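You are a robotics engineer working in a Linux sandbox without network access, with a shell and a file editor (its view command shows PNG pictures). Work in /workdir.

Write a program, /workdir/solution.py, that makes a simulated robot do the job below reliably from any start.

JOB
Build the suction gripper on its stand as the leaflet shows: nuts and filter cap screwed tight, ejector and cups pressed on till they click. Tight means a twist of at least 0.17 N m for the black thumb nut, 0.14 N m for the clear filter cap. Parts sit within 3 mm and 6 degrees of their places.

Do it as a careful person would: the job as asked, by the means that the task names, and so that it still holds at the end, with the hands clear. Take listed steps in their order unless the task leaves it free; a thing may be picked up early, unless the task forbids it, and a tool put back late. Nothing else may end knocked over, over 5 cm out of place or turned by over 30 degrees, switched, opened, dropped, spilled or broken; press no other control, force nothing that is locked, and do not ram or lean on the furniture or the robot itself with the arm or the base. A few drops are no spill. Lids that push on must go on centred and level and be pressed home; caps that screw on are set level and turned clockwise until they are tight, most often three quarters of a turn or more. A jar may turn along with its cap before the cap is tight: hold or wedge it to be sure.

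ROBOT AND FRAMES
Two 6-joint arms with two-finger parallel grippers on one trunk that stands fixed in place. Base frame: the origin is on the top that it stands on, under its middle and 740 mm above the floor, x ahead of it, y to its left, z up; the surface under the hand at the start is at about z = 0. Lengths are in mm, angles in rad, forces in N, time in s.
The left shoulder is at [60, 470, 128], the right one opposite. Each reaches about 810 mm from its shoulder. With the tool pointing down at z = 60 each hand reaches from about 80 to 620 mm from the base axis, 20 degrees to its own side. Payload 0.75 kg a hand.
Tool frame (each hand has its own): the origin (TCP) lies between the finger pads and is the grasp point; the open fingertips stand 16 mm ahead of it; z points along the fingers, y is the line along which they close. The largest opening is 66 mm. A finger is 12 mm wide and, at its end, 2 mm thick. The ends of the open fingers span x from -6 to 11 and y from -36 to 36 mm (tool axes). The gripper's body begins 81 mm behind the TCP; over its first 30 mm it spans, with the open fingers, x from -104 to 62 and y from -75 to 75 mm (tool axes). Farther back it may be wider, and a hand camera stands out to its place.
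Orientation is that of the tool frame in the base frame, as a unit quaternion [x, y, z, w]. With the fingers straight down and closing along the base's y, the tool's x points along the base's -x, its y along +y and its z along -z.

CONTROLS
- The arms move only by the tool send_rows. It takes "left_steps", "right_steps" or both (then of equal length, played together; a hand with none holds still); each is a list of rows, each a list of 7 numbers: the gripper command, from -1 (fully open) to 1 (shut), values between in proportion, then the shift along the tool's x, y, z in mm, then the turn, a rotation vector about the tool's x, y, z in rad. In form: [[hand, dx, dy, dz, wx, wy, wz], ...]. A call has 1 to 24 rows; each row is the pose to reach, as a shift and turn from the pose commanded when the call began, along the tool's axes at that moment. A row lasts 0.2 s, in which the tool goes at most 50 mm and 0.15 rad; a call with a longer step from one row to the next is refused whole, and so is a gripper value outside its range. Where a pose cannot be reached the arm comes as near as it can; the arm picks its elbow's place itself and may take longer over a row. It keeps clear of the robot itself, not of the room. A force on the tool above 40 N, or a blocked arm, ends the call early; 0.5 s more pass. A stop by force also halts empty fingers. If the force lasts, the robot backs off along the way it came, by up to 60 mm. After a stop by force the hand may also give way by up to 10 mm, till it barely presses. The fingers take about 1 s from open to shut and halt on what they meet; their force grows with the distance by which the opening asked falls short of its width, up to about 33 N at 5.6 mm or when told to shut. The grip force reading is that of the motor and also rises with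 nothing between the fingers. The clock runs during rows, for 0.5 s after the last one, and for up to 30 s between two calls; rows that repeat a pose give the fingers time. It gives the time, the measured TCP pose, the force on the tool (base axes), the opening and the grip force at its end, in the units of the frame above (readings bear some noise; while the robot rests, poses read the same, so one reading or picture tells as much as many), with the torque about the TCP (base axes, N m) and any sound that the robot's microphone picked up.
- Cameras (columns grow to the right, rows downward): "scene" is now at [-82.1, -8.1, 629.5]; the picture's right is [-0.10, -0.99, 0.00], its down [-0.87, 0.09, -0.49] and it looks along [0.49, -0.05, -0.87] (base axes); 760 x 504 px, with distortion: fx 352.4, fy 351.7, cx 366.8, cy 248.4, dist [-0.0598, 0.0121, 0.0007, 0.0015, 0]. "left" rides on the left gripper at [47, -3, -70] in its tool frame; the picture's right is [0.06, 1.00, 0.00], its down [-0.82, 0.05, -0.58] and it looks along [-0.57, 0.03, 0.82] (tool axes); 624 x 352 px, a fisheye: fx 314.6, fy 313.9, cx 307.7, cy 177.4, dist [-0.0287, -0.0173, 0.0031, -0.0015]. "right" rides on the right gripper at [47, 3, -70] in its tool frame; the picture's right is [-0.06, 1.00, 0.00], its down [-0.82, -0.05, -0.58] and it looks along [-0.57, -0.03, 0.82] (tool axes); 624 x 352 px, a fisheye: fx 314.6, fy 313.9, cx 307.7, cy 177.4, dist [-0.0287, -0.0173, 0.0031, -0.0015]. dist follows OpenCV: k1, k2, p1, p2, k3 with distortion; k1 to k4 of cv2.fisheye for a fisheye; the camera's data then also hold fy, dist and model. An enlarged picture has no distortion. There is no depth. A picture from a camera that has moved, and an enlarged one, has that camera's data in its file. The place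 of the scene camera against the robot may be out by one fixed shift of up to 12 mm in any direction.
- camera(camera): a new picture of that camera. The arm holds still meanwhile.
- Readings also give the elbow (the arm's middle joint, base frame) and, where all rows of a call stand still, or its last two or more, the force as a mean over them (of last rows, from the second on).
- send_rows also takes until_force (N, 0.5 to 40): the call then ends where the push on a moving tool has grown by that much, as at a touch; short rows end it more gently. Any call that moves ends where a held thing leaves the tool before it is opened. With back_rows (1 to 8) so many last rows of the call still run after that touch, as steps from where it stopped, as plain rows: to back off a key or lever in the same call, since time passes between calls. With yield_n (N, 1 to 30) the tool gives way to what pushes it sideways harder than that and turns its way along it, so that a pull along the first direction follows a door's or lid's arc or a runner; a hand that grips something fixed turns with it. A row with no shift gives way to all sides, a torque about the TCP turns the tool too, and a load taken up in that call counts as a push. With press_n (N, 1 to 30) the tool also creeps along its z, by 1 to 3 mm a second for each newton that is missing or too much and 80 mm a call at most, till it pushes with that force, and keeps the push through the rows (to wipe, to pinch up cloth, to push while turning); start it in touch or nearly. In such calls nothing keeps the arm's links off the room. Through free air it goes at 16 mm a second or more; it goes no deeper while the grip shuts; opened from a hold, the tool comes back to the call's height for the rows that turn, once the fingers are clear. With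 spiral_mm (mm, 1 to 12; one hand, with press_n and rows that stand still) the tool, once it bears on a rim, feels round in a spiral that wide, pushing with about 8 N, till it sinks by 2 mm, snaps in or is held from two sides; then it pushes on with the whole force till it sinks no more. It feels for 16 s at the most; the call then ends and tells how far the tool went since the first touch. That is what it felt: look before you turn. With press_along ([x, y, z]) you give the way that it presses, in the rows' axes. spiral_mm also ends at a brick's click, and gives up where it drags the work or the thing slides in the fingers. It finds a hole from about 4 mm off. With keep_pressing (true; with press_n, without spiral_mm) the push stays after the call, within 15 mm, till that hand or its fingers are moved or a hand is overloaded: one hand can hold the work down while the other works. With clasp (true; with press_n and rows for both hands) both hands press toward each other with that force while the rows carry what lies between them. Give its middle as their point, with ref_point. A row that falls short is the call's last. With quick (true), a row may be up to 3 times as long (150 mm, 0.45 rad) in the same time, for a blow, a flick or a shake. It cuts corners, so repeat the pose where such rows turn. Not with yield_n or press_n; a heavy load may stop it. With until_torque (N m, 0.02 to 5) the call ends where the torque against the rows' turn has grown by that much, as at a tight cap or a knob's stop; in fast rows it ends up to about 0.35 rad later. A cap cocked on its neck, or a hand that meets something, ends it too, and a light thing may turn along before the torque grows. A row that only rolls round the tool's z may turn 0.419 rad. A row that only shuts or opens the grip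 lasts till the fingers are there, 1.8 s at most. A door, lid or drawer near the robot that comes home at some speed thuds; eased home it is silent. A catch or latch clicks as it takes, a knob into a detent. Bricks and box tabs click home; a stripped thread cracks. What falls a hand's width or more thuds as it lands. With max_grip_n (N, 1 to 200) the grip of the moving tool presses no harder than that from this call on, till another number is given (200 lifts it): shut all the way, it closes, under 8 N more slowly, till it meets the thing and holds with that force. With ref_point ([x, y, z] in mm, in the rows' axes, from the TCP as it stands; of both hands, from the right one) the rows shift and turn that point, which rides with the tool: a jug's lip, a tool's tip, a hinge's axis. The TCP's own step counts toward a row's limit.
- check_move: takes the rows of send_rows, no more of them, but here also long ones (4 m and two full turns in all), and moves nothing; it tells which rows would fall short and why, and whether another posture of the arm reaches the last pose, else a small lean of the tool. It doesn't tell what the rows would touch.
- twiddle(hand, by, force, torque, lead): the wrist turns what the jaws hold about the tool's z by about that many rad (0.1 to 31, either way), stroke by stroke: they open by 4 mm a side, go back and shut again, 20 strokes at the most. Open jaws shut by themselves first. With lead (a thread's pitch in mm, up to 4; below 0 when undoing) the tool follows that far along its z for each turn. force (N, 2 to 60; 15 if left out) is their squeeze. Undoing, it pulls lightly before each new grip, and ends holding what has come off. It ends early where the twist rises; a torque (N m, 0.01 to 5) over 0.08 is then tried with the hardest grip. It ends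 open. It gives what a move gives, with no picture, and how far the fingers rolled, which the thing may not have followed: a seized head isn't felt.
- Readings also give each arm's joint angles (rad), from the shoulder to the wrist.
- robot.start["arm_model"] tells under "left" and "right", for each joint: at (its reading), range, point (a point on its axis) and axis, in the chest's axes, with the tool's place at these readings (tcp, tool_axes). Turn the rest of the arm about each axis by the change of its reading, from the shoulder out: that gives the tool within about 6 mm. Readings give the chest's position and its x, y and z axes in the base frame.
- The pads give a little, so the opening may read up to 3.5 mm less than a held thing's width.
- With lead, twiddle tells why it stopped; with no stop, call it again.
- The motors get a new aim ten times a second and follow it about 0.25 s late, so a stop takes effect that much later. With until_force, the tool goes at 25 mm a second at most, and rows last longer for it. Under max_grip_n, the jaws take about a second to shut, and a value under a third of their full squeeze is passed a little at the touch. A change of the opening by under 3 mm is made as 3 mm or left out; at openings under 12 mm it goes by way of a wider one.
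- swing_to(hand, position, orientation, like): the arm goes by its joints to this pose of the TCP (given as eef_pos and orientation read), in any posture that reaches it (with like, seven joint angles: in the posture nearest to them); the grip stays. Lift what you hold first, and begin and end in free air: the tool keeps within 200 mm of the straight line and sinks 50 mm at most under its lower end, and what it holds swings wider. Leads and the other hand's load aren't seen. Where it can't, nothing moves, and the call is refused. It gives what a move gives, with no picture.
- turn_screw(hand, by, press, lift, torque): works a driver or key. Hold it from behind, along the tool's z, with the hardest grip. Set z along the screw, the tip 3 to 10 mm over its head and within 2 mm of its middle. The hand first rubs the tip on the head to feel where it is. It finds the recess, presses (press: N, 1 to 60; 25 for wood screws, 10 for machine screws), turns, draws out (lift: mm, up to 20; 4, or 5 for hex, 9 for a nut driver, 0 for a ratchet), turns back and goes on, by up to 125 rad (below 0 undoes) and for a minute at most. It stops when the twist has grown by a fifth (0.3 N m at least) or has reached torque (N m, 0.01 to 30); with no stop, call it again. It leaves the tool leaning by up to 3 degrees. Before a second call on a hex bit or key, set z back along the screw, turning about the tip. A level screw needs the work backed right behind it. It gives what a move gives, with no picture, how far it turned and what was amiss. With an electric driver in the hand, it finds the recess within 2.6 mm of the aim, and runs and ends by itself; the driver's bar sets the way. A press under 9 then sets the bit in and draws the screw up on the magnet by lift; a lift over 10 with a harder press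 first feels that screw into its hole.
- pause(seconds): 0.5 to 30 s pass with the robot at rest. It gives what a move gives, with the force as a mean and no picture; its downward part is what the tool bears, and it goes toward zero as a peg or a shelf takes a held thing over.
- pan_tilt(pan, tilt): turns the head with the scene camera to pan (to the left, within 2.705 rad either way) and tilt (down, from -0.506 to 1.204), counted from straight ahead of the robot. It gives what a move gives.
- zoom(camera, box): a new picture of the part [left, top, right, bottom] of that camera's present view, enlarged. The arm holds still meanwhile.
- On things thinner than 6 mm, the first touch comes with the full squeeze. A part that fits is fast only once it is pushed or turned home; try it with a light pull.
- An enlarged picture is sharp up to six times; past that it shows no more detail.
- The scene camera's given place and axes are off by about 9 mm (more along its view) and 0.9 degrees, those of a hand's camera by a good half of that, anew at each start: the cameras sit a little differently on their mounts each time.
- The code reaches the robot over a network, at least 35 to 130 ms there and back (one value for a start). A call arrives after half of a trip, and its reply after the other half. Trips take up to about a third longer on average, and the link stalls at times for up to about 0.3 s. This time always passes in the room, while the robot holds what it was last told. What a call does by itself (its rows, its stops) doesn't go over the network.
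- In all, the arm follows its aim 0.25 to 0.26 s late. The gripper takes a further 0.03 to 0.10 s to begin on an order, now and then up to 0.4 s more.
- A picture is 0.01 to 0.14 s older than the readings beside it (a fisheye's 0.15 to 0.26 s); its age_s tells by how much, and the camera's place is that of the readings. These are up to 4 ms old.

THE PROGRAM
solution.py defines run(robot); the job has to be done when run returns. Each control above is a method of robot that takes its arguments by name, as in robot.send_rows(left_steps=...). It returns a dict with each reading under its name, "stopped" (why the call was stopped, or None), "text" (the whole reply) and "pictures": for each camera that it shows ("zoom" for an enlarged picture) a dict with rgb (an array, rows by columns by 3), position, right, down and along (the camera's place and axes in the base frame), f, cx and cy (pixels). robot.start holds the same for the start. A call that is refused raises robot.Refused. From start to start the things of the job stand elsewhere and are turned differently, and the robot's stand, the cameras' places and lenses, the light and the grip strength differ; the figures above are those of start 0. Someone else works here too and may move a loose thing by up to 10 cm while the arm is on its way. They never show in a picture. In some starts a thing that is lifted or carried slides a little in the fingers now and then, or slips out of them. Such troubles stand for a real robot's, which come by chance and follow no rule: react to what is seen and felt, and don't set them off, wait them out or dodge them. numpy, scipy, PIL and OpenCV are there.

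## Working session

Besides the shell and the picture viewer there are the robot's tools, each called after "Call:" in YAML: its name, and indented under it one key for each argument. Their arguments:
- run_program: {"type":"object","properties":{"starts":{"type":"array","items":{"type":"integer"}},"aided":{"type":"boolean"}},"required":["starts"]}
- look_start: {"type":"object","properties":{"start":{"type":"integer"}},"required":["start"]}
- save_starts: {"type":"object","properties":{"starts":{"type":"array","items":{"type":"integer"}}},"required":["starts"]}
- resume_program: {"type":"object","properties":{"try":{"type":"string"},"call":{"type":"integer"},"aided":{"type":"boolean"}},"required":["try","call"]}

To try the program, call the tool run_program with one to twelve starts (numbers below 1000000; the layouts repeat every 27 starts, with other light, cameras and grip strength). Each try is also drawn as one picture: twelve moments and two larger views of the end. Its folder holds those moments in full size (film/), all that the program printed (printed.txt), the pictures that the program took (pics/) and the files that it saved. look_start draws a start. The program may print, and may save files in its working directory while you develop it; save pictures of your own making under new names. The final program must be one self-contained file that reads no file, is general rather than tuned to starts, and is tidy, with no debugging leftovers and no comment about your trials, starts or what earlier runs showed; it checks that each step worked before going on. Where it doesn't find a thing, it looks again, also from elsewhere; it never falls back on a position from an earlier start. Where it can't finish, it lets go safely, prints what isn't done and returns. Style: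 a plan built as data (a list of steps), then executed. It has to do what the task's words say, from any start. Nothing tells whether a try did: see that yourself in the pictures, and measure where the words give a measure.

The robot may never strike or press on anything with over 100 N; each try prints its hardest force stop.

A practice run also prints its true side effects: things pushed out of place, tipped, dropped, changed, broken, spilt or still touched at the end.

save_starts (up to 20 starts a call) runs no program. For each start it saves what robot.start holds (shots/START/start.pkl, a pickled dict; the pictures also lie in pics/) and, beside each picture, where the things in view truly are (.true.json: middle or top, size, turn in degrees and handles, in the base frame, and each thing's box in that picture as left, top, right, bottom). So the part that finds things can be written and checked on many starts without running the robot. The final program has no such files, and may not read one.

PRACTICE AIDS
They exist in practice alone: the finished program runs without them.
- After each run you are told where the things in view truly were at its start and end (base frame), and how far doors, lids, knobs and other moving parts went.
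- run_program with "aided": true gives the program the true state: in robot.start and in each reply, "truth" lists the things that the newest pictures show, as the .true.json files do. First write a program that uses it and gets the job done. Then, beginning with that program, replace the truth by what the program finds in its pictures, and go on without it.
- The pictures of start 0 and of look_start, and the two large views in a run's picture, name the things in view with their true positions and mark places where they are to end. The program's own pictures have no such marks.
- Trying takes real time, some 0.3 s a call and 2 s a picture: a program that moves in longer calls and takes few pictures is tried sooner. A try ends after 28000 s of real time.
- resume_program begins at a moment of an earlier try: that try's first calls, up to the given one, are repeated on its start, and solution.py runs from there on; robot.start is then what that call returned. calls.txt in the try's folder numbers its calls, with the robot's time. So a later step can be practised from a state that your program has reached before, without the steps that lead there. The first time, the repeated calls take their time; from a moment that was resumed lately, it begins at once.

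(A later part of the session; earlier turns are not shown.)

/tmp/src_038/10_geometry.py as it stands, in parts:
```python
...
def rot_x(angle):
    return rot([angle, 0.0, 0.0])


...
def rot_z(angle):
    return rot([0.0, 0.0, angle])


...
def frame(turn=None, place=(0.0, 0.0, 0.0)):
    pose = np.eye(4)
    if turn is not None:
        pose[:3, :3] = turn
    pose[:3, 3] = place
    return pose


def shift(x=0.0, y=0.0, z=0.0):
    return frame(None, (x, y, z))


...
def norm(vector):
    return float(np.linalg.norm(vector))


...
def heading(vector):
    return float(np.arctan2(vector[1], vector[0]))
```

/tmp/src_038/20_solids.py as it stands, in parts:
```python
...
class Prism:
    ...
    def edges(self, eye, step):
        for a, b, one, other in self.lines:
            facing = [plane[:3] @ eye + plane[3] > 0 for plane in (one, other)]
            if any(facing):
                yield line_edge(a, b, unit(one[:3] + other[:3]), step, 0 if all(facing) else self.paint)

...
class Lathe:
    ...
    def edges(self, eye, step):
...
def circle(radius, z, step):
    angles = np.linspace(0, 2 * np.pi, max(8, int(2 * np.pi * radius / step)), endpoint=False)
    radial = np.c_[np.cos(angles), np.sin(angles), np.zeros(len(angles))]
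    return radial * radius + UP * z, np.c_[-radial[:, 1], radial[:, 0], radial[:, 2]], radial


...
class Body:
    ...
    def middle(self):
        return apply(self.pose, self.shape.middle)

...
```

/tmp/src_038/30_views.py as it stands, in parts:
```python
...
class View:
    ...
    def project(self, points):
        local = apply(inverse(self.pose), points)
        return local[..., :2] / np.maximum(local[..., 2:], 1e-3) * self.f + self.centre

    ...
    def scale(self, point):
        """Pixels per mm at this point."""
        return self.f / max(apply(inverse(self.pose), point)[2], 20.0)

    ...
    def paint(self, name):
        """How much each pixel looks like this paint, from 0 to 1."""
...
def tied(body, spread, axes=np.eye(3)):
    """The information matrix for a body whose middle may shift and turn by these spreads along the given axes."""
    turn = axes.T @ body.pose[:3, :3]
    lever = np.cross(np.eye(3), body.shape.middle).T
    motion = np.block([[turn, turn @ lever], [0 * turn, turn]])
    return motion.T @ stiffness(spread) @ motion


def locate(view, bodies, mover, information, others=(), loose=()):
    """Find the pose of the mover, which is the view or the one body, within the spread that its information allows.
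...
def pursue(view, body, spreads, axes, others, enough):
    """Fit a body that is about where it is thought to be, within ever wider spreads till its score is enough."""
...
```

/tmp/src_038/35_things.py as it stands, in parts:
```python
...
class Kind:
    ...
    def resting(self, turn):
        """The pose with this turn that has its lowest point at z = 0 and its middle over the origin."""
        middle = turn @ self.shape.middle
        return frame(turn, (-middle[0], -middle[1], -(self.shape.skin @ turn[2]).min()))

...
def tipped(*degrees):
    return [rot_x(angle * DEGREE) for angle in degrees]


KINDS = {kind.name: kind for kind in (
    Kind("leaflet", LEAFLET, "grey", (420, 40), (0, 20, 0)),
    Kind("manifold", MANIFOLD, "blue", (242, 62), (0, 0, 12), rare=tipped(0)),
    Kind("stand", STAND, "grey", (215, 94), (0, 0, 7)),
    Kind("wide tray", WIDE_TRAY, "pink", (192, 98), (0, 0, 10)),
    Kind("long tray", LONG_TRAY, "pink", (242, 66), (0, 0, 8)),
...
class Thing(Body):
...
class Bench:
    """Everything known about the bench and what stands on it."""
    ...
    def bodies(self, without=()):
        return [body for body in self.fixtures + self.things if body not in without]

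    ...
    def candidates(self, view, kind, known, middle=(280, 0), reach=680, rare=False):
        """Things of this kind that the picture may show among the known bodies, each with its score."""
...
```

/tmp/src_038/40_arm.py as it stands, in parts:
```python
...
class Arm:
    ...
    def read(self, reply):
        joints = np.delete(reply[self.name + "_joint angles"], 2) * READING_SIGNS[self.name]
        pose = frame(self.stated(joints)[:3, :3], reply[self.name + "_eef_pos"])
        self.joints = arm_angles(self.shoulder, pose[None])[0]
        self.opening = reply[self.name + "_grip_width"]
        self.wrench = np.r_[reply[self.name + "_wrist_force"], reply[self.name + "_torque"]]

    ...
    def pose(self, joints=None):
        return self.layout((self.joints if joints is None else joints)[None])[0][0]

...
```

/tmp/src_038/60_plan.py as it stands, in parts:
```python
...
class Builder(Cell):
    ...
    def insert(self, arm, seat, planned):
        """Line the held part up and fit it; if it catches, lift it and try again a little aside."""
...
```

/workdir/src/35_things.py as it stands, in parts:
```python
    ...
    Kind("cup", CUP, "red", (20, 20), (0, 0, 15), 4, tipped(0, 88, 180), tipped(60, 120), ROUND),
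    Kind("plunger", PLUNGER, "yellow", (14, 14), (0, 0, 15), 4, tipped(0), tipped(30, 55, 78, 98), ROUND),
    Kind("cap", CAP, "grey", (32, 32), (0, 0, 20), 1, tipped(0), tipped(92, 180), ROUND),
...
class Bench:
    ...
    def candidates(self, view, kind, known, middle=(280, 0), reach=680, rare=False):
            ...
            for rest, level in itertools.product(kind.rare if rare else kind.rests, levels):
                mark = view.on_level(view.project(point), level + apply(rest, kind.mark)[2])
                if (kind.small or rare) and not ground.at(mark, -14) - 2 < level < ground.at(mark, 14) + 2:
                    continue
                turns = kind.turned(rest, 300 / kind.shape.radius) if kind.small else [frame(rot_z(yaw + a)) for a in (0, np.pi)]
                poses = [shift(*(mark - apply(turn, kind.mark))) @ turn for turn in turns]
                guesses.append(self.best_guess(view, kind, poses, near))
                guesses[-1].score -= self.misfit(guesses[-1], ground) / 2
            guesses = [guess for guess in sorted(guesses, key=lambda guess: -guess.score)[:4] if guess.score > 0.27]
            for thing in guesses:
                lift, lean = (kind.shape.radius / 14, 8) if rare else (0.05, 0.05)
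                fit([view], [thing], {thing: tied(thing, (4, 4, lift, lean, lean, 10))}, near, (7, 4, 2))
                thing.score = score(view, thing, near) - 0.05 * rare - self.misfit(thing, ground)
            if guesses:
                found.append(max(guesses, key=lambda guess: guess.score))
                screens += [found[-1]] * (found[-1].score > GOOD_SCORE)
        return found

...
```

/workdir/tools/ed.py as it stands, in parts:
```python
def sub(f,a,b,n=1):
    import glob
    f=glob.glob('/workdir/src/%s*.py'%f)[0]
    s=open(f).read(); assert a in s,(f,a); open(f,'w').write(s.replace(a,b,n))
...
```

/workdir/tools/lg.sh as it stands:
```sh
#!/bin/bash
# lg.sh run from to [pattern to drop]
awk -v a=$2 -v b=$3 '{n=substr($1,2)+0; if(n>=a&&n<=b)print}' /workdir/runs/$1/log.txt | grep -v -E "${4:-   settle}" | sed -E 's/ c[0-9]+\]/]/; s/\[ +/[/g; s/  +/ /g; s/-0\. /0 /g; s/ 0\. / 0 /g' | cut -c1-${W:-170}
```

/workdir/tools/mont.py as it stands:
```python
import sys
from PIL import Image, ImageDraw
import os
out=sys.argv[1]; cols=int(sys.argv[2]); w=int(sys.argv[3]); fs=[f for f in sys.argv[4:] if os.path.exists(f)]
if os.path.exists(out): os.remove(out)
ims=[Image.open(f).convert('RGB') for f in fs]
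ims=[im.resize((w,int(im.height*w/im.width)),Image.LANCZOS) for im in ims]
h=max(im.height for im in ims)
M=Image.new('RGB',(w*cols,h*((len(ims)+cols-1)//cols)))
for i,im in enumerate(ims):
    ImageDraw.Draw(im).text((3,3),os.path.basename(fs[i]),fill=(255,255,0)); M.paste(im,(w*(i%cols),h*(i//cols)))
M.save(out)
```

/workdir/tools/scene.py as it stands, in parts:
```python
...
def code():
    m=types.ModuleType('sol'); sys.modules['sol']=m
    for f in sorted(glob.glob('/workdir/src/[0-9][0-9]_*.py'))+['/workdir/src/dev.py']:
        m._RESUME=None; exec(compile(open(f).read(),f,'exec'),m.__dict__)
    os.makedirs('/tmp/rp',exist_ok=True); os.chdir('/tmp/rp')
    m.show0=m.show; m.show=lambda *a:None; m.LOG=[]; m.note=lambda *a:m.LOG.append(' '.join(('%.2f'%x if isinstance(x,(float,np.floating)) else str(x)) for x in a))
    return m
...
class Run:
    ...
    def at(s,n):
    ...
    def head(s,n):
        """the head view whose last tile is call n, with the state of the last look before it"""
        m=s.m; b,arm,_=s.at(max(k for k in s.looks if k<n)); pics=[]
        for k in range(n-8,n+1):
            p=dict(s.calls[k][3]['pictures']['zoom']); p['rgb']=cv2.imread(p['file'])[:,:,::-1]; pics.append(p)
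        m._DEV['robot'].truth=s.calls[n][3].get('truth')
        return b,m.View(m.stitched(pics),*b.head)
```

```bash
cd /workdir; cat /tmp/t8.py; echo ------; cat /tmp/t9.py; echo -----; cat tools/scene.py; echo ----; cat tools/ed.py; echo ----; cat exp/inj.py; ls exp; nproc
```

```text
import sys,re; sys.path.insert(0,'/workdir/tools')
from scene import *
m=code()
R=Run(m,'038_start90')
b,view=R.head(239); B=b.bench; B.things=[t for t in B.things if t.fitted or t.kind.name!='plunger']
print([t for t in m._DEV['robot'].truth if 'plunger' in t['name'] and t['centre'][0]<120])
kind=m.KINDS['plunger']; ims=[]
for tilt in (78,90,98):
    rest=kind.resting(m.rot_x(tilt*m.DEGREE))
    poses=[m.shift(105,-18)@t for t in kind.turned(rest,2)]
    t=m.Bench.best_guess(view,kind,poses,B.bodies()); s0=t.score
    m.fit([view],[t],{t:m.tied(t,(4,4,2,8,8,10))},B.bodies(),(7,4,2))
    print(tilt,round(float(s0),2),t.middle,np.degrees(np.arccos(t.pose[2,2])),m.heading(t.pose[:3,2])*57.3,m.score(view,t,B.bodies()))
    p=view.project(np.array([106.,-18,7])).astype(int); crop=cv2.resize(view.rgb[p[1]-45:p[1]+45,p[0]-60:p[0]+60,::-1].clip(0,255).astype(np.uint8),None,fx=4,fy=4)
    for u in view.edges(t,B.bodies(),3)[1]: cv2.circle(crop,tuple(((u-p+[60,45]+.5)*4).astype(int)),2,(0,0,255),-1)
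    ims.append(crop)
cv2.imwrite('/tmp/a.png',np.hstack(ims))
------
import sys,re; sys.path.insert(0,'/workdir/tools')
from scene import *
m=code()
R=Run(m,'038_start90'); kind=m.KINDS['plunger']
for n in sorted(R.looks):
    if not 204<n<345: continue
    b,arm,view=R.at(n); B=b.bench; B.things=[t for t in B.things if t.fitted or t.kind.name!='plunger']
    if not view.holds(view.project(np.array([106.,-18,7])),30): continue
    b.localise(arm,view)
    t=m.Thing(kind,m.shift(105,-18)@m.frame(m.rot_z((108+90)*m.DEGREE))@kind.resting(m.rot_x(96*m.DEGREE)))
    sh=view.share_seen(t,B.bodies())
    if sh<0.5: continue
    s=m.pursue(view,t,[(3,3,1,2,2,4)],np.eye(3),B.bodies(),1)
    c=B.candidates(view,kind,B.bodies(),middle=(106,-18),reach=80,rare=True)
    print(n,'seen',round(sh,2),'px/mm',round(view.scale(t.middle),1),'score',round(s,2),[(x.middle.round().tolist(),round(np.degrees(np.arccos(x.pose[2,2]))),round(x.score,2)) for x in c])
-----
# rebuilds (builder, arm, view) with the present code from a run's looks.pkl
import sys, os, pickle, glob, cv2, numpy as np, types
sys.path.insert(0,'/workdir/tools')
from rec import load_run
def code():
    m=types.ModuleType('sol'); sys.modules['sol']=m
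    for f in sorted(glob.glob('/workdir/src/[0-9][0-9]_*.py'))+['/workdir/src/dev.py']:
        m._RESUME=None; exec(compile(open(f).read(),f,'exec'),m.__dict__)
    os.makedirs('/tmp/rp',exist_ok=True); os.chdir('/tmp/rp')
    m.show0=m.show; m.show=lambda *a:None; m.LOG=[]; m.note=lambda *a:m.LOG.append(' '.join(('%.2f'%x if isinstance(x,(float,np.floating)) else str(x)) for x in a))
    return m
def pickles(path):
    f=open(path,'rb'); L=[]
    while True:
        try: L.append(pickle.load(f))
        except Exception: return L
class Run:
    def __init__(s,m,run):
        s.m=m; s.start,calls=load_run(run,False); s.calls={c[0]:c for c in calls}
        s.looks={l['call']:l for l in pickles(f'/workdir/runs/{run}/looks.pkl')}
    def at(s,n):
        m=s.m; st=s.looks[n]; b=m.Builder.__new__(m.Builder); B=b.bench=m.Bench(); b.head=st['head']; b.failures=[]; b.seated={}; b.begun=set()
        B.low,B.high=st['low'],st['high']; B.fixtures+=[m.Body(m.KEEPER_REST,p) for p in st['rests']]
        for name,p,fitted,sc in st['things']:
            t=m.Thing(m.KINDS[name],p); t.fitted,t.score=fitted,sc; B.things.append(t)
        b.arms=[]
        for d in st['arms']:
            a=m.Arm.__new__(m.Arm); a.__dict__.update(d); a.part=None; b.arms.append(a)
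            if isinstance(d.get('sketch'),dict): a.sketch=m.Sketch.__new__(m.Sketch); a.sketch.__dict__.update(d['sketch'])
        arm=[a for a in b.arms if a.name==st['arm']][0]
        if st['held'] is not None: arm.part=B.things[st['held']]
        reply=s.calls[n][3]; p=dict(reply['pictures']['zoom']); p['rgb']=cv2.imread(p['file'])[:,:,::-1]
        view=m.View(p,arm.pose()@arm.mount,arm.balance); view.riders=[m.Body(m.hand_shape(round(arm.opening)),m.inverse(arm.mount))]
        m._DEV['robot']=types.SimpleNamespace(n=n,t=0,truth=reply.get('truth'))
        return b,arm,view
    def head(s,n):
        """the head view whose last tile is call n, with the state of the last look before it"""
        m=s.m; b,arm,_=s.at(max(k for k in s.looks if k<n)); pics=[]
        for k in range(n-8,n+1):
            p=dict(s.calls[k][3]['pictures']['zoom']); p['rgb']=cv2.imread(p['file'])[:,:,::-1]; pics.append(p)
        m._DEV['robot'].truth=s.calls[n][3].get('truth')
        return b,m.View(m.stitched(pics),*b.head)
----
def sub(f,a,b,n=1):
    import glob
    f=glob.glob('/workdir/src/%s*.py'%f)[0]
    s=open(f).read(); assert a in s,(f,a); open(f,'w').write(s.replace(a,b,n))
def between(f,a,b,new):
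    import glob
    f=glob.glob('/workdir/src/%s*.py'%f)[0]
    s=open(f).read(); i=s.index(a); j=s.index(b,i) if b else len(s); open(f,'w').write(s[:i]+new+s[j:])
----
_hit = set()
def _lose(self, arm, seat, tag):
    if (seat.part, tag) in _hit: return
    _hit.add((seat.part, tag)); part, arm.part = arm.part, None; part.lost = True
    arm.set_opening(arm.opening + 8); note('INJECT', tag)
    raise Trouble('injected')
_release, _push, _close = Builder.release, Builder.push_home, Builder.close_round
def _r(self, arm, seat):
    if not seat.push: _lose(self, arm, seat, 'release')
    _release(self, arm, seat)
def _p(self, arm, seat):
    _lose(self, arm, seat, 'push'); return _push(self, arm, seat)
_n = collections.Counter()
def _c(self, arm, seat, tool, width):
    _n[seat.part] += 1
    if _n[seat.part] == 3:
        self.seated.pop(seat).lost = True; self.done = {step for step in self.done if step.seat != seat}; note('INJECT close'); raise Trouble('injected')
    _close(self, arm, seat, tool, width)
Builder.release, Builder.push_home, Builder.close_round = _r, _p, _c
base0.py
e1.py
e10.py
e2.py
e3.py
e4.py
e5.py
e6.py
e7.py
e8.py
e9.py
inj.py
self.py
stuck.py
t1.py
t2.py
t3.py
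t4.py
t5.py
2
```

```bash
cd /workdir; tools/lg.sh 038_start90 150 260 "lower|settle|TEXT" | cut -c1-260 | head -120
```

```text
[154 244s] localise 0.75 msw [1.2 -1. -0.9 -0.2 -0.1 0.1]
[154 244s] follow plunger 1.02 [104.2] 8.70
[154 244s] seen plunger [0.2 -0.3 0 0.1 -0.2 0 ] TRUE+0.8,+0.4,+0.6/t0~0
[157 249s] localise 0.86 msw [1. -0.5 -1.7 -0.3 0.2 0.1]
[157 249s] refind plunger [0.54] [-0.5 -0.6 -1.9 0.3 -0.4 0 ] TRUE+2.0,+0.8,+2.5/t0~0
[157 249s] seated plunger [-0.3 -0.5 -1.9 0.3 -0.4 0 ] TRUE+1.4,+0.7,+2.5/t0~0
[157 249s] STEP 5 put in plunger 3
[157 249s] plan right plunger 0.68 [487. -203. 27.] final w 9.60 tilts [15, 15]
[158 253s] move right cost 0.93 [486. -203. 98.] [-0.1 0.1 2.4 0.4 0 -0.2]
[159 253s] localise 0.77 mswlk [-1. -0.2 2.7 0.3 0.1 0.1]
[159 253s] refind plunger [0.53] [0.2 0.2 -0.7 0.2 0.3 0 ] TRUE+1.6,-0.7,+1.2/t0~0
[161 256s] refind plunger [0.68] [-0.5 0 -0.5 -0.4 0 0 ] TRUE+2.1,-0.6,+1.7/t0~0
[162 259s] at grip [-0.2 0 1.4 0.3 -0.4 0.1]
[163 260s] shut 8.70 [-0.4 -0.6 0.3 0.2 -0.3 0.1]
[164 260s] held plunger [62.2] [-0.2 0.2 1.1 0.7 -0.3 0 ] TRUE+1.6,-1.3,+0.6/t1~0
[167 274s] move right cost 3.81 [230. 97. 120.] [-1.9 -3.1 -2.3 -1. 0.2 0.6]
[168 274s] localise 0.80 msk [2.5 0.2 -1.7 -0.1 -0.1 0.1]
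[168 274s] follow plunger 1.02 [103.7] 8.70
[168 274s] line up [0.5 -3.7 38. -1.1 0.1 0 ] TRUE+0.4,-0.8,-0.4/t1~1
[172 281s] localise 0.80 msk [1.5 -0.2 -1.6 -0.4 -0.1 0.1]
[172 281s] follow plunger 0.99 [100.5] 8.70
[172 281s] line up [-0.1 -0.4 23.3 0 0.2 0 ] TRUE+0.9,+0.3,-0.7/t0~0
[174 284s] localise 0.79 msk [1.8 -0.5 -1.5 -0.4 -0.1 0.1]
[174 284s] follow plunger 1.01 [103.7] 8.70
[174 284s] line up [0.6 -0.3 16.5 -0.1 -0.1 0 ] TRUE+0.3,+0.2,+0.1/t0~0
[181 292s] localise 0.75 msk [1.6 -0.7 -2.2 -0.3 0 0.3]
[181 292s] follow plunger 0.93 [94.] 8.70
[181 292s] seen plunger [0.5 0.2 0.1 0 -0.3 0 ] TRUE+0.5,-0.2,+0.4/t0~0
[184 296s] localise 0.86 msk [1.2 -0.2 -1.8 -0.3 0 0.5]
[184 296s] refind plunger [0.6] [0.9 0.4 -1. -0.1 0.5 0 ] TRUE+0.6,-0.3,+1.6/t0~0
[184 296s] seated plunger [0.6 0.4 -1. -0.1 0.5 0 ] TRUE+0.0,-0.4,+1.6/t0~0
[184 296s] STEP 6 put in plunger 4
[184 296s] plan right plunger 0.58 [80. -268. 28.] final w 9.60 tilts [8, 7]
[185 300s] move right cost 1.41 [80. -264. 97.] [1.2 1.3 1.3 1.1 -0.7 -0.1]
[186 300s] localise 0.91 mswlk [-0.5 0.2 -1.3 -0.3 0 -0.1]
[186 300s] refind plunger [0.57] [0.2 -0.7 -0.3 0.4 0.2 0 ] TRUE+0.2,+0.7,+0.8/t0~0
[188 303s] refind plunger [0.57] [-0.4 -0.1 -0.2 -0.5 -0.1 0 ] TRUE+0.7,+0.9,+1.0/t0~0
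[189 306s] at grip [1.6 1.1 -0.1 0.1 0 0 ]
[190 307s] shut 8.70 [1.7 0.6 -0.2 0 0 0 ]
[191 307s] held plunger [57.7] [0.1 0 0.5 0 -0.8 0 ] TRUE+1.9,-0.1,+0.4/t1~0
[193 312s] STOPPED send_rows stopped in row 10 (right hand): the held thing left the tool; the commanded pose is now the measured one
[193 312s] TROUBLE the plunger slipped out of the fingers 
[195 319s] move right cost 1.29 [380. -400. 250.] [-0.8 0.2 0.4 1.1 0.2 0 ]
[204 319s] survey [('leaflet', 0.92, [515.0, 93.0, 132.0]), ('wide tray', 1.01, [188.0, -287.0, 9.0]), ('long tray', 1.01, [329.0, -260.0, 7.0]), ('keeper', 0.8, [323.0, 
[204 319s] STEP 6 put in plunger 4
[206 331s] move left cost 1.59 [170. 0 130.] [0.6 0.1 0.1 -0.1 -0.5 0 ]
[207 331s] localise 0.93 msw [-0.4 0 1. -0.1 0.2 0 ]
[208 336s] move left cost 0.51 [330. 0 130.] [0.5 1.2 -0.7 -0.1 -0.2 0 ]
[209 336s] localise 0.81 mswlk [-1.1 -2. 0.2 0 0 0.1]
[211 345s] move left cost 1.83 [380. 430. 250.] [-3.6 2.2 -1.7 -0.4 -0.2 -0.1]
[213 353s] move right cost 1.74 [170. -160. 130.] [-0.7 -1.2 2. 0.6 -0.3 -0.1]
[214 353s] localise 0.84 mswl [-0.5 0.6 -0.4 -0.2 -0.1 0 ]
[215 356s] move right cost 0.45 [330. -160. 130.] [-0.8 -0.4 0.8 0.4 0 0 ]
[216 356s] localise 0.88 mswl [-0.9 0.2 1.3 0.3 0 -0.2]
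[218 365s] move right cost 2.04 [380. -400. 250.] [-0.5 -1.9 0.2 0.6 0 0.1]
[220 372s] move left cost 1.68 [170. 160. 130.] [-0.5 0.4 -0.1 -0.2 -0.2 0 ]
[221 372s] localise 0.88 ms [0.7 0.3 0.5 -0.2 0.1 0.1]
[222 376s] move left cost 0.45 [330. 160. 130.] [-0.5 0.7 -1.4 -0.3 0 0.1]
[223 376s] localise 0.83 mswlk [0. -1.3 0 -0.1 -0.2 0 ]
[225 385s] move left cost 1.98 [380. 430. 250.] [-3.3 2. -2.5 -0.2 0 0.1]
[227 392s] move right cost 1.38 [10. -160. 130.] [-0.6 -1.8 1. 0.3 -0.3 0 ]
[228 392s] localise 0.00 [0. 0 0. 0 0 0.]
[228 392s] plan left plunger inf [105. -16. 6.] final w 9.60 tilts [86, 180]
[228 392s] TROUBLE there is no way to get hold of the plunger 
[230 401s] move right cost 1.38 [380. -400. 250.] [-0.5 -0.8 -0.4 0.5 0 0.1]
[239 401s] survey [('leaflet', 0.92, [515.0, 93.0, 132.0]), ('wide tray', 1.01, [188.0, -287.0, 9.0]), ('long tray', 1.01, [329.0, -260.0, 7.0]), ('keeper', 0.8, [323.0, 
[239 401s] STEP 6 put in plunger 4
[241 414s] move right cost 1.38 [10. -160. 130.] [-0.9 -2.1 0.8 0.3 -0.3 0 ]
[242 414s] localise 0.00 [0. 0 0. 0 0. -0.]
[243 418s] move right cost 0.54 [170. -160. 130.] [-1.2 -1.5 1.2 0.5 -0.2 -0.1]
[244 418s] localise 0.84 msw [-0.3 0.6 -0.5 -0.1 -0.1 0 ]
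[245 423s] move right cost 0.78 [-60. -250. 130.] [-0.3 -2.5 -0.2 0.5 -0.2 -0.2]
[246 423s] localise 0.90 wl [0. 0.2 -1. -0.4 0 0.2]
[248 432s] move right cost 2.31 [380. -400. 250.] [-0.1 1.4 -0.4 0.6 0.1 0.4]
[250 440s] move left cost 1.59 [170. 0 130.] [0.3 -0.5 -1. -0.2 -0.3 0 ]
[251 440s] localise 0.92 msw [0.1 0.5 1.1 0.1 0.1 0 ]
[253 449s] move left cost 1.62 [380. 430. 250.] [-3.5 2.8 -2.1 -0.4 0 0.2]
[255 456s] move right cost 2.04 [330. -160. 130.] [-1.9 1.5 0.8 0.2 0.1 0.2]
[256 456s] localise 0.89 mswl [-0.6 -0.2 0.9 0.1 0 -0.1]
[257 461s] move right cost 0.48 [330. -320. 130.] [-0.3 1.5 0 0.4 -0.1 0.4]
[258 461s] localise 0.91 mswl [-1. 0.5 1.7 0.2 -0.1 -0.1]
[260 469s] move right cost 2.31 [380. -400. 250.] [0.4 1.1 -0.4 0.6 0.1 0.4]
```

```bash
cd /workdir; cat > /tmp/t10.py <<'E'
import sys,re; sys.path.insert(0,'/workdir/tools')
from scene import *
m=code()
R=Run(m,'038_start90'); kind=m.KINDS['plunger']; ims=[]
def crop(view,t,B,half=(70,50),z=4):
    p=view.project(t.middle).astype(int); pad=np.pad(view.rgb,((100,100),(100,100),(0,0))); q=p+100
    c=cv2.resize(pad[q[1]-half[1]:q[1]+half[1],q[0]-half[0]:q[0]+half[0],::-1].clip(0,255).astype(np.uint8),None,fx=z,fy=z)
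    y=np.pad(view.paint('yellow'),100); y=cv2.resize((y[q[1]-half[1]:q[1]+half[1],q[0]-half[0]:q[0]+half[0]]*255).astype(np.uint8),None,fx=z,fy=z)
    c2=c.copy()
    for u in view.edges(t,B.bodies(),3)[1]: cv2.circle(c2,tuple(((u-p+half+.5)*z).astype(int)),2,(0,0,255),-1)
    return np.hstack([c,c2,cv2.cvtColor(y,cv2.COLOR_GRAY2BGR)])
for n in (204,228,242):
    if n==204: b,view=R.head(n)
    else: b,arm,view=R.at(n)
    B=b.bench; B.things=[t for t in B.things if t.fitted or t.kind.name!='plunger']
    t=m.Thing(kind,m.shift(105,-18)@m.frame(m.rot_z((108+90)*m.DEGREE))@kind.resting(m.rot_x(96*m.DEGREE)))
    s=m.pursue(view,t,[(3,3,1,2,2,4)],np.eye(3),B.bodies(),1); print(n,s,t.middle,view.scale(t.middle))
    ims.append(crop(view,t,B))
cv2.imwrite('/tmp/a.png',np.vstack(ims))
E
python3 /tmp/t10.py
```

```text
204 0.35899974663149226 [104.7 -18.4   6.9] 1.638415600868518
228 0.5888387975739497 [105.1 -15.9   6.6] 1.6039383307232338
242 0.5818266009583193 [105.2 -15.7   6.7] 1.610679674125451
```

View /tmp/a.png

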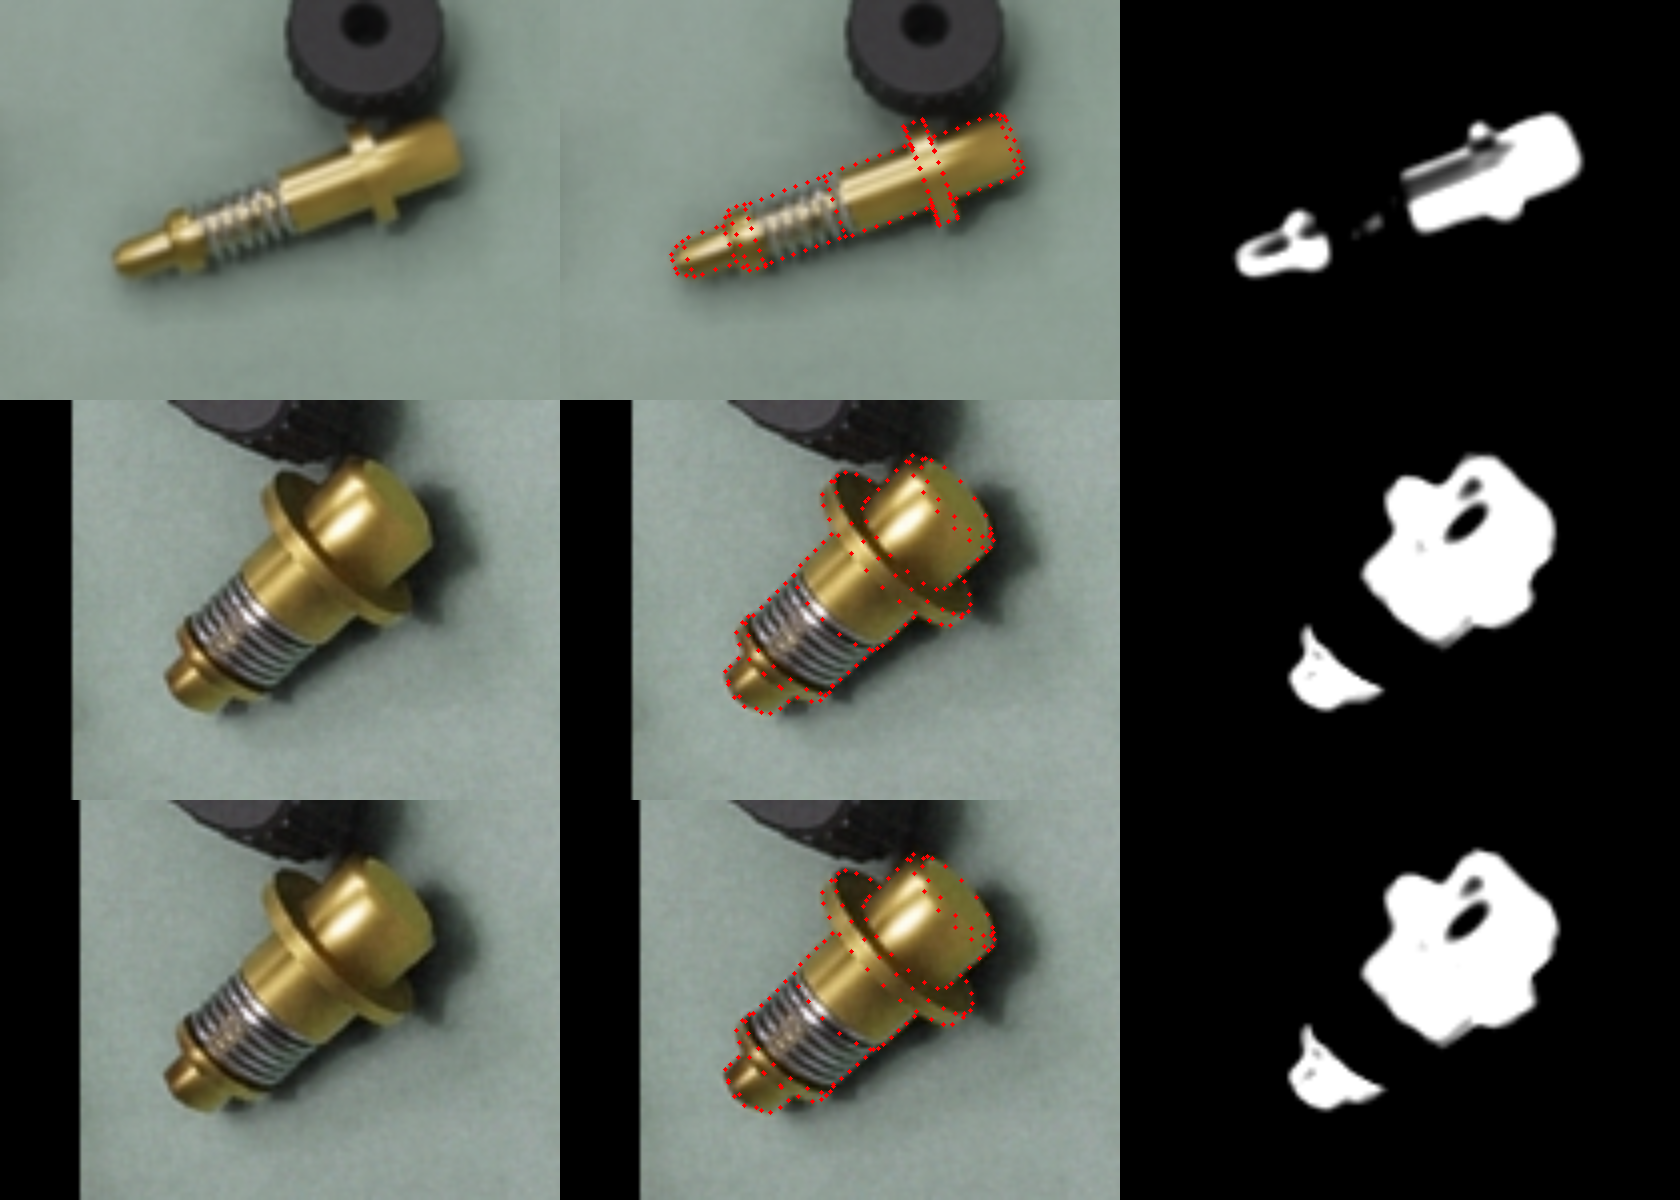

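```bash
cd /workdir; cat > /tmp/t11.py <<'E'
import sys,re,time; sys.path.insert(0,'/workdir/tools')
from scene import *
m=code()
R=Run(m,'038_start90'); kind=m.KINDS['plunger']
bg=m.Bench.best_guess
def spy(view,kind,poses,near):
    t=bg(view,kind,poses,near)
    if m.norm(t.middle[:2]-(105,-17))<40: print('    guess',t.middle.round(),round(np.degrees(np.arccos(t.pose[2,2]))),round(m.heading(t.pose[:3,2])*57.3),round(float(t.score),2))
    return t
m.Bench.best_guess=staticmethod(spy)
for n in (204,228,242):
    if n==204: b,view=R.head(n); reg={}
    else: b,arm,view=R.at(n); reg=dict(middle=(10,-160),reach=200)
    B=b.bench; B.things=[t for t in B.things if t.fitted or t.kind.name!='plunger']
    t0=time.time(); c=B.candidates(view,kind,B.bodies(),rare=True,**reg)
    print(n,view.f,view.size,round(time.time()-t0,1),[(x.middle.round().tolist(),round(np.degrees(np.arccos(x.pose[2,2]))),round(m.heading(x.pose[:3,2])*57.3),round(x.score,2)) for x in c])
E
python3 /tmp/t11.py
```

```text
    guess [103. -35.  26.] 30 147 0.44
    guess [101. -24.  19.] 55 126 0.33
    guess [103. -19.  11.] 78 115 0.36
    guess [105. -18.   7.] 98 104 0.26
    guess [93. -3. 26.] 30 147 0.3
    guess [ 99. -18.  19.] 55 -90 0.26
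    guess [102. -18.  11.] 78 -79 0.21
    guess [100. -17.   7.] 98 -68 0.19
204 1057.8222222222223 [2053 1153] 4.8 [([103.0, -18.0, 11.0], 76, 114, 0.35), ([643.0, -429.0, 28.0], 33, -4, 0.36), ([646.0, -500.0, 26.0], 26, 164, 0.34), ([649.0, -439.0, 11.0], 77, 110, 0.26), ([646.0, -472.0, 24.0], 38, -3, 0.3), ([643.0, -430.0, 28.0], 33, -4, 0.36), ([92.0, -3.0, 26.0], 27, 146, 0.26)]
    guess [105. -43.  26.] 30 -148 0.34
    guess [101. -22.  19.] 55 -90 0.33
    guess [104. -18.  11.] 78 115 0.37
    guess [104. -16.   7.] 98 104 0.4
    guess [ 93. -14.  26.] 30 -79 0.18
    guess [101. -22.  19.] 55 -90 0.29
    guess [104. -20.  11.] 78 -79 0.28
    guess [108. -24.   7.] 98 -68 0.26
228 229.2 [624 624] 1.5 [([105.0, -16.0, 6.0], 94, 110, 0.57), ([100.0, -22.0, 19.0], 56, -88, 0.27)]
    guess [106. -50.  26.] 30 -105 0.36
    guess [107. -36.  19.] 55 -90 0.3
    guess [105. -18.  11.] 78 115 0.39
    guess [106. -18.   7.] 98 104 0.41
    guess [ 93. -14.  26.] 30 -79 0.2
    guess [101. -22.  19.] 55 -90 0.3
    guess [104. -20.  11.] 78 -79 0.28
    guess [108. -24.   7.] 98 -68 0.23
242 229.2 [624 624] 1.4 [([106.0, -17.0, 5.0], 102, 106, 0.41), ([101.0, -22.0, 19.0], 54, -90, 0.26)]
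```

```bash
cd /workdir; python3 - <<'E'
exec(open('tools/ed.py').read())
sub('35','''            guesses = [guess for guess in sorted(guesses, key=lambda guess: -guess.score)[:4] if guess.score > 0.27]
            for thing in guesses:
                lift, lean = (kind.shape.radius / 14, 8) if rare else (0.05, 0.05)
''','''            guesses = [guess for guess in sorted(guesses, key=lambda guess: -guess.score)[:4]
                       if guess.score > 0.27 - 0.05 * rare]
            for thing in guesses:
                lift, lean = (kind.shape.radius / 14, 8) if rare else (0.05, 0.05)
                if rare and kind.small:
                    locate(view, [thing], thing, tied(thing, (2, 2, 1, 4, 4, 5)), near)
''')
sub('35','tipped(30, 55, 78, 98)','tipped(30, 55, 78, 96)')
E
python3 /tmp/t11.py | grep -v guess
```

```text
204 1057.8222222222223 [2053 1153] 4.9 [([104.0, -18.0, 10.0], 88, 110, 0.36), ([643.0, -431.0, 29.0], 32, -10, 0.35), ([646.0, -500.0, 26.0], 25, 164, 0.34), ([647.0, -453.0, 26.0], 29, 7, 0.32), ([646.0, -474.0, 24.0], 38, -1, 0.3), ([645.0, -432.0, 27.0], 32, -14, 0.37), ([92.0, -2.0, 25.0], 24, 145, 0.29)]
228 229.2 [624 624] 1.7 [([105.0, -16.0, 6.0], 94, 110, 0.56), ([104.0, -21.0, 13.0], 83, -78, 0.26)]
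242 229.2 [624 624] 1.7 [([105.0, -15.0, 6.0], 94, 109, 0.55), ([101.0, -22.0, 18.0], 54, -90, 0.24)]
```

```bash
cd /workdir; python3 /tmp/t9.py; python3 tools/mont.py /tmp/a.png 2 624 runs/038_start90/dbg/0207_search.jpg runs/038_start90/dbg/0214_search.jpg runs/038_start90/dbg/0221_search.jpg runs/038_start90/dbg/0228_search.jpg
```

```text
207 seen 0.97 px/mm 1.0 score 0.29 [([119.0, -34.0, 26.0], 31, 0.25), ([112.0, 1.0, 25.0], 31, 0.27)]
209 seen 0.84 px/mm 0.7 score 0.37 [([118.0, 2.0, 18.0], 53, 0.21), ([109.0, -17.0, 7.0], 94, 0.3), ([109.0, -17.0, 7.0], 94, 0.3)]
216 seen 0.85 px/mm 0.7 score 0.35 [([121.0, -38.0, 20.0], 53, 0.37), ([121.0, -37.0, 19.0], 55, 0.38)]
223 seen 0.78 px/mm 0.7 score 0.26 [([122.0, -16.0, 18.0], 59, 0.41), ([122.0, 15.0, 18.0], 60, 0.24)]
228 seen 1.0 px/mm 1.6 score 0.59 [([105.0, -16.0, 6.0], 94, 0.56), ([104.0, -21.0, 13.0], 83, 0.26)]
242 seen 1.0 px/mm 1.6 score 0.58 [([105.0, -15.0, 6.0], 94, 0.55), ([101.0, -22.0, 18.0], 54, 0.24)]
251 seen 0.97 px/mm 1.0 score 0.29 [([118.0, -35.0, 25.0], 33, 0.32), ([112.0, 2.0, 25.0], 32, 0.28)]
256 seen 0.86 px/mm 0.7 score 0.37 [([103.0, -17.0, 6.0], 96, 0.38), ([103.0, -18.0, 6.0], 96, 0.38)]
263 seen 0.84 px/mm 0.7 score 0.36 [([120.0, 3.0, 19.0], 58, 0.21), ([109.0, -17.0, 7.0], 93, 0.29), ([109.0, -17.0, 7.0], 94, 0.3)]
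285 seen 0.72 px/mm 0.7 score 0.21 [([123.0, -13.0, 19.0], 55, 0.43), ([122.0, 13.0, 19.0], 60, 0.29)]
290 seen 0.7 px/mm 0.5 score 0.24 [([105.0, -33.0, 6.0], 98, 0.33), ([103.0, -32.0, 5.0], 98, 0.36)]
292 seen 0.62 px/mm 0.5 score 0.23 [([103.0, -29.0, 5.0], 95, 0.29), ([103.0, -29.0, 5.0], 95, 0.29)]
323 seen 0.8 px/mm 0.5 score 0.21 [([105.0, -35.0, 6.0], 99, 0.36), ([225.0, 133.0, 64.0], 46, 0.18)]
327 seen 1.0 px/mm 0.4 score 0.13 [([101.0, -22.0, 6.0], 94, 0.16)]
337 seen 0.71 px/mm 0.4 score 0.28 [([105.0, -40.0, 5.0], 96, 0.39)]
341 seen 0.76 px/mm 0.4 score 0.26 [([224.0, 121.0, 58.0], 79, 0.35), ([217.0, 136.0, 60.0], 76, 0.26)]
```

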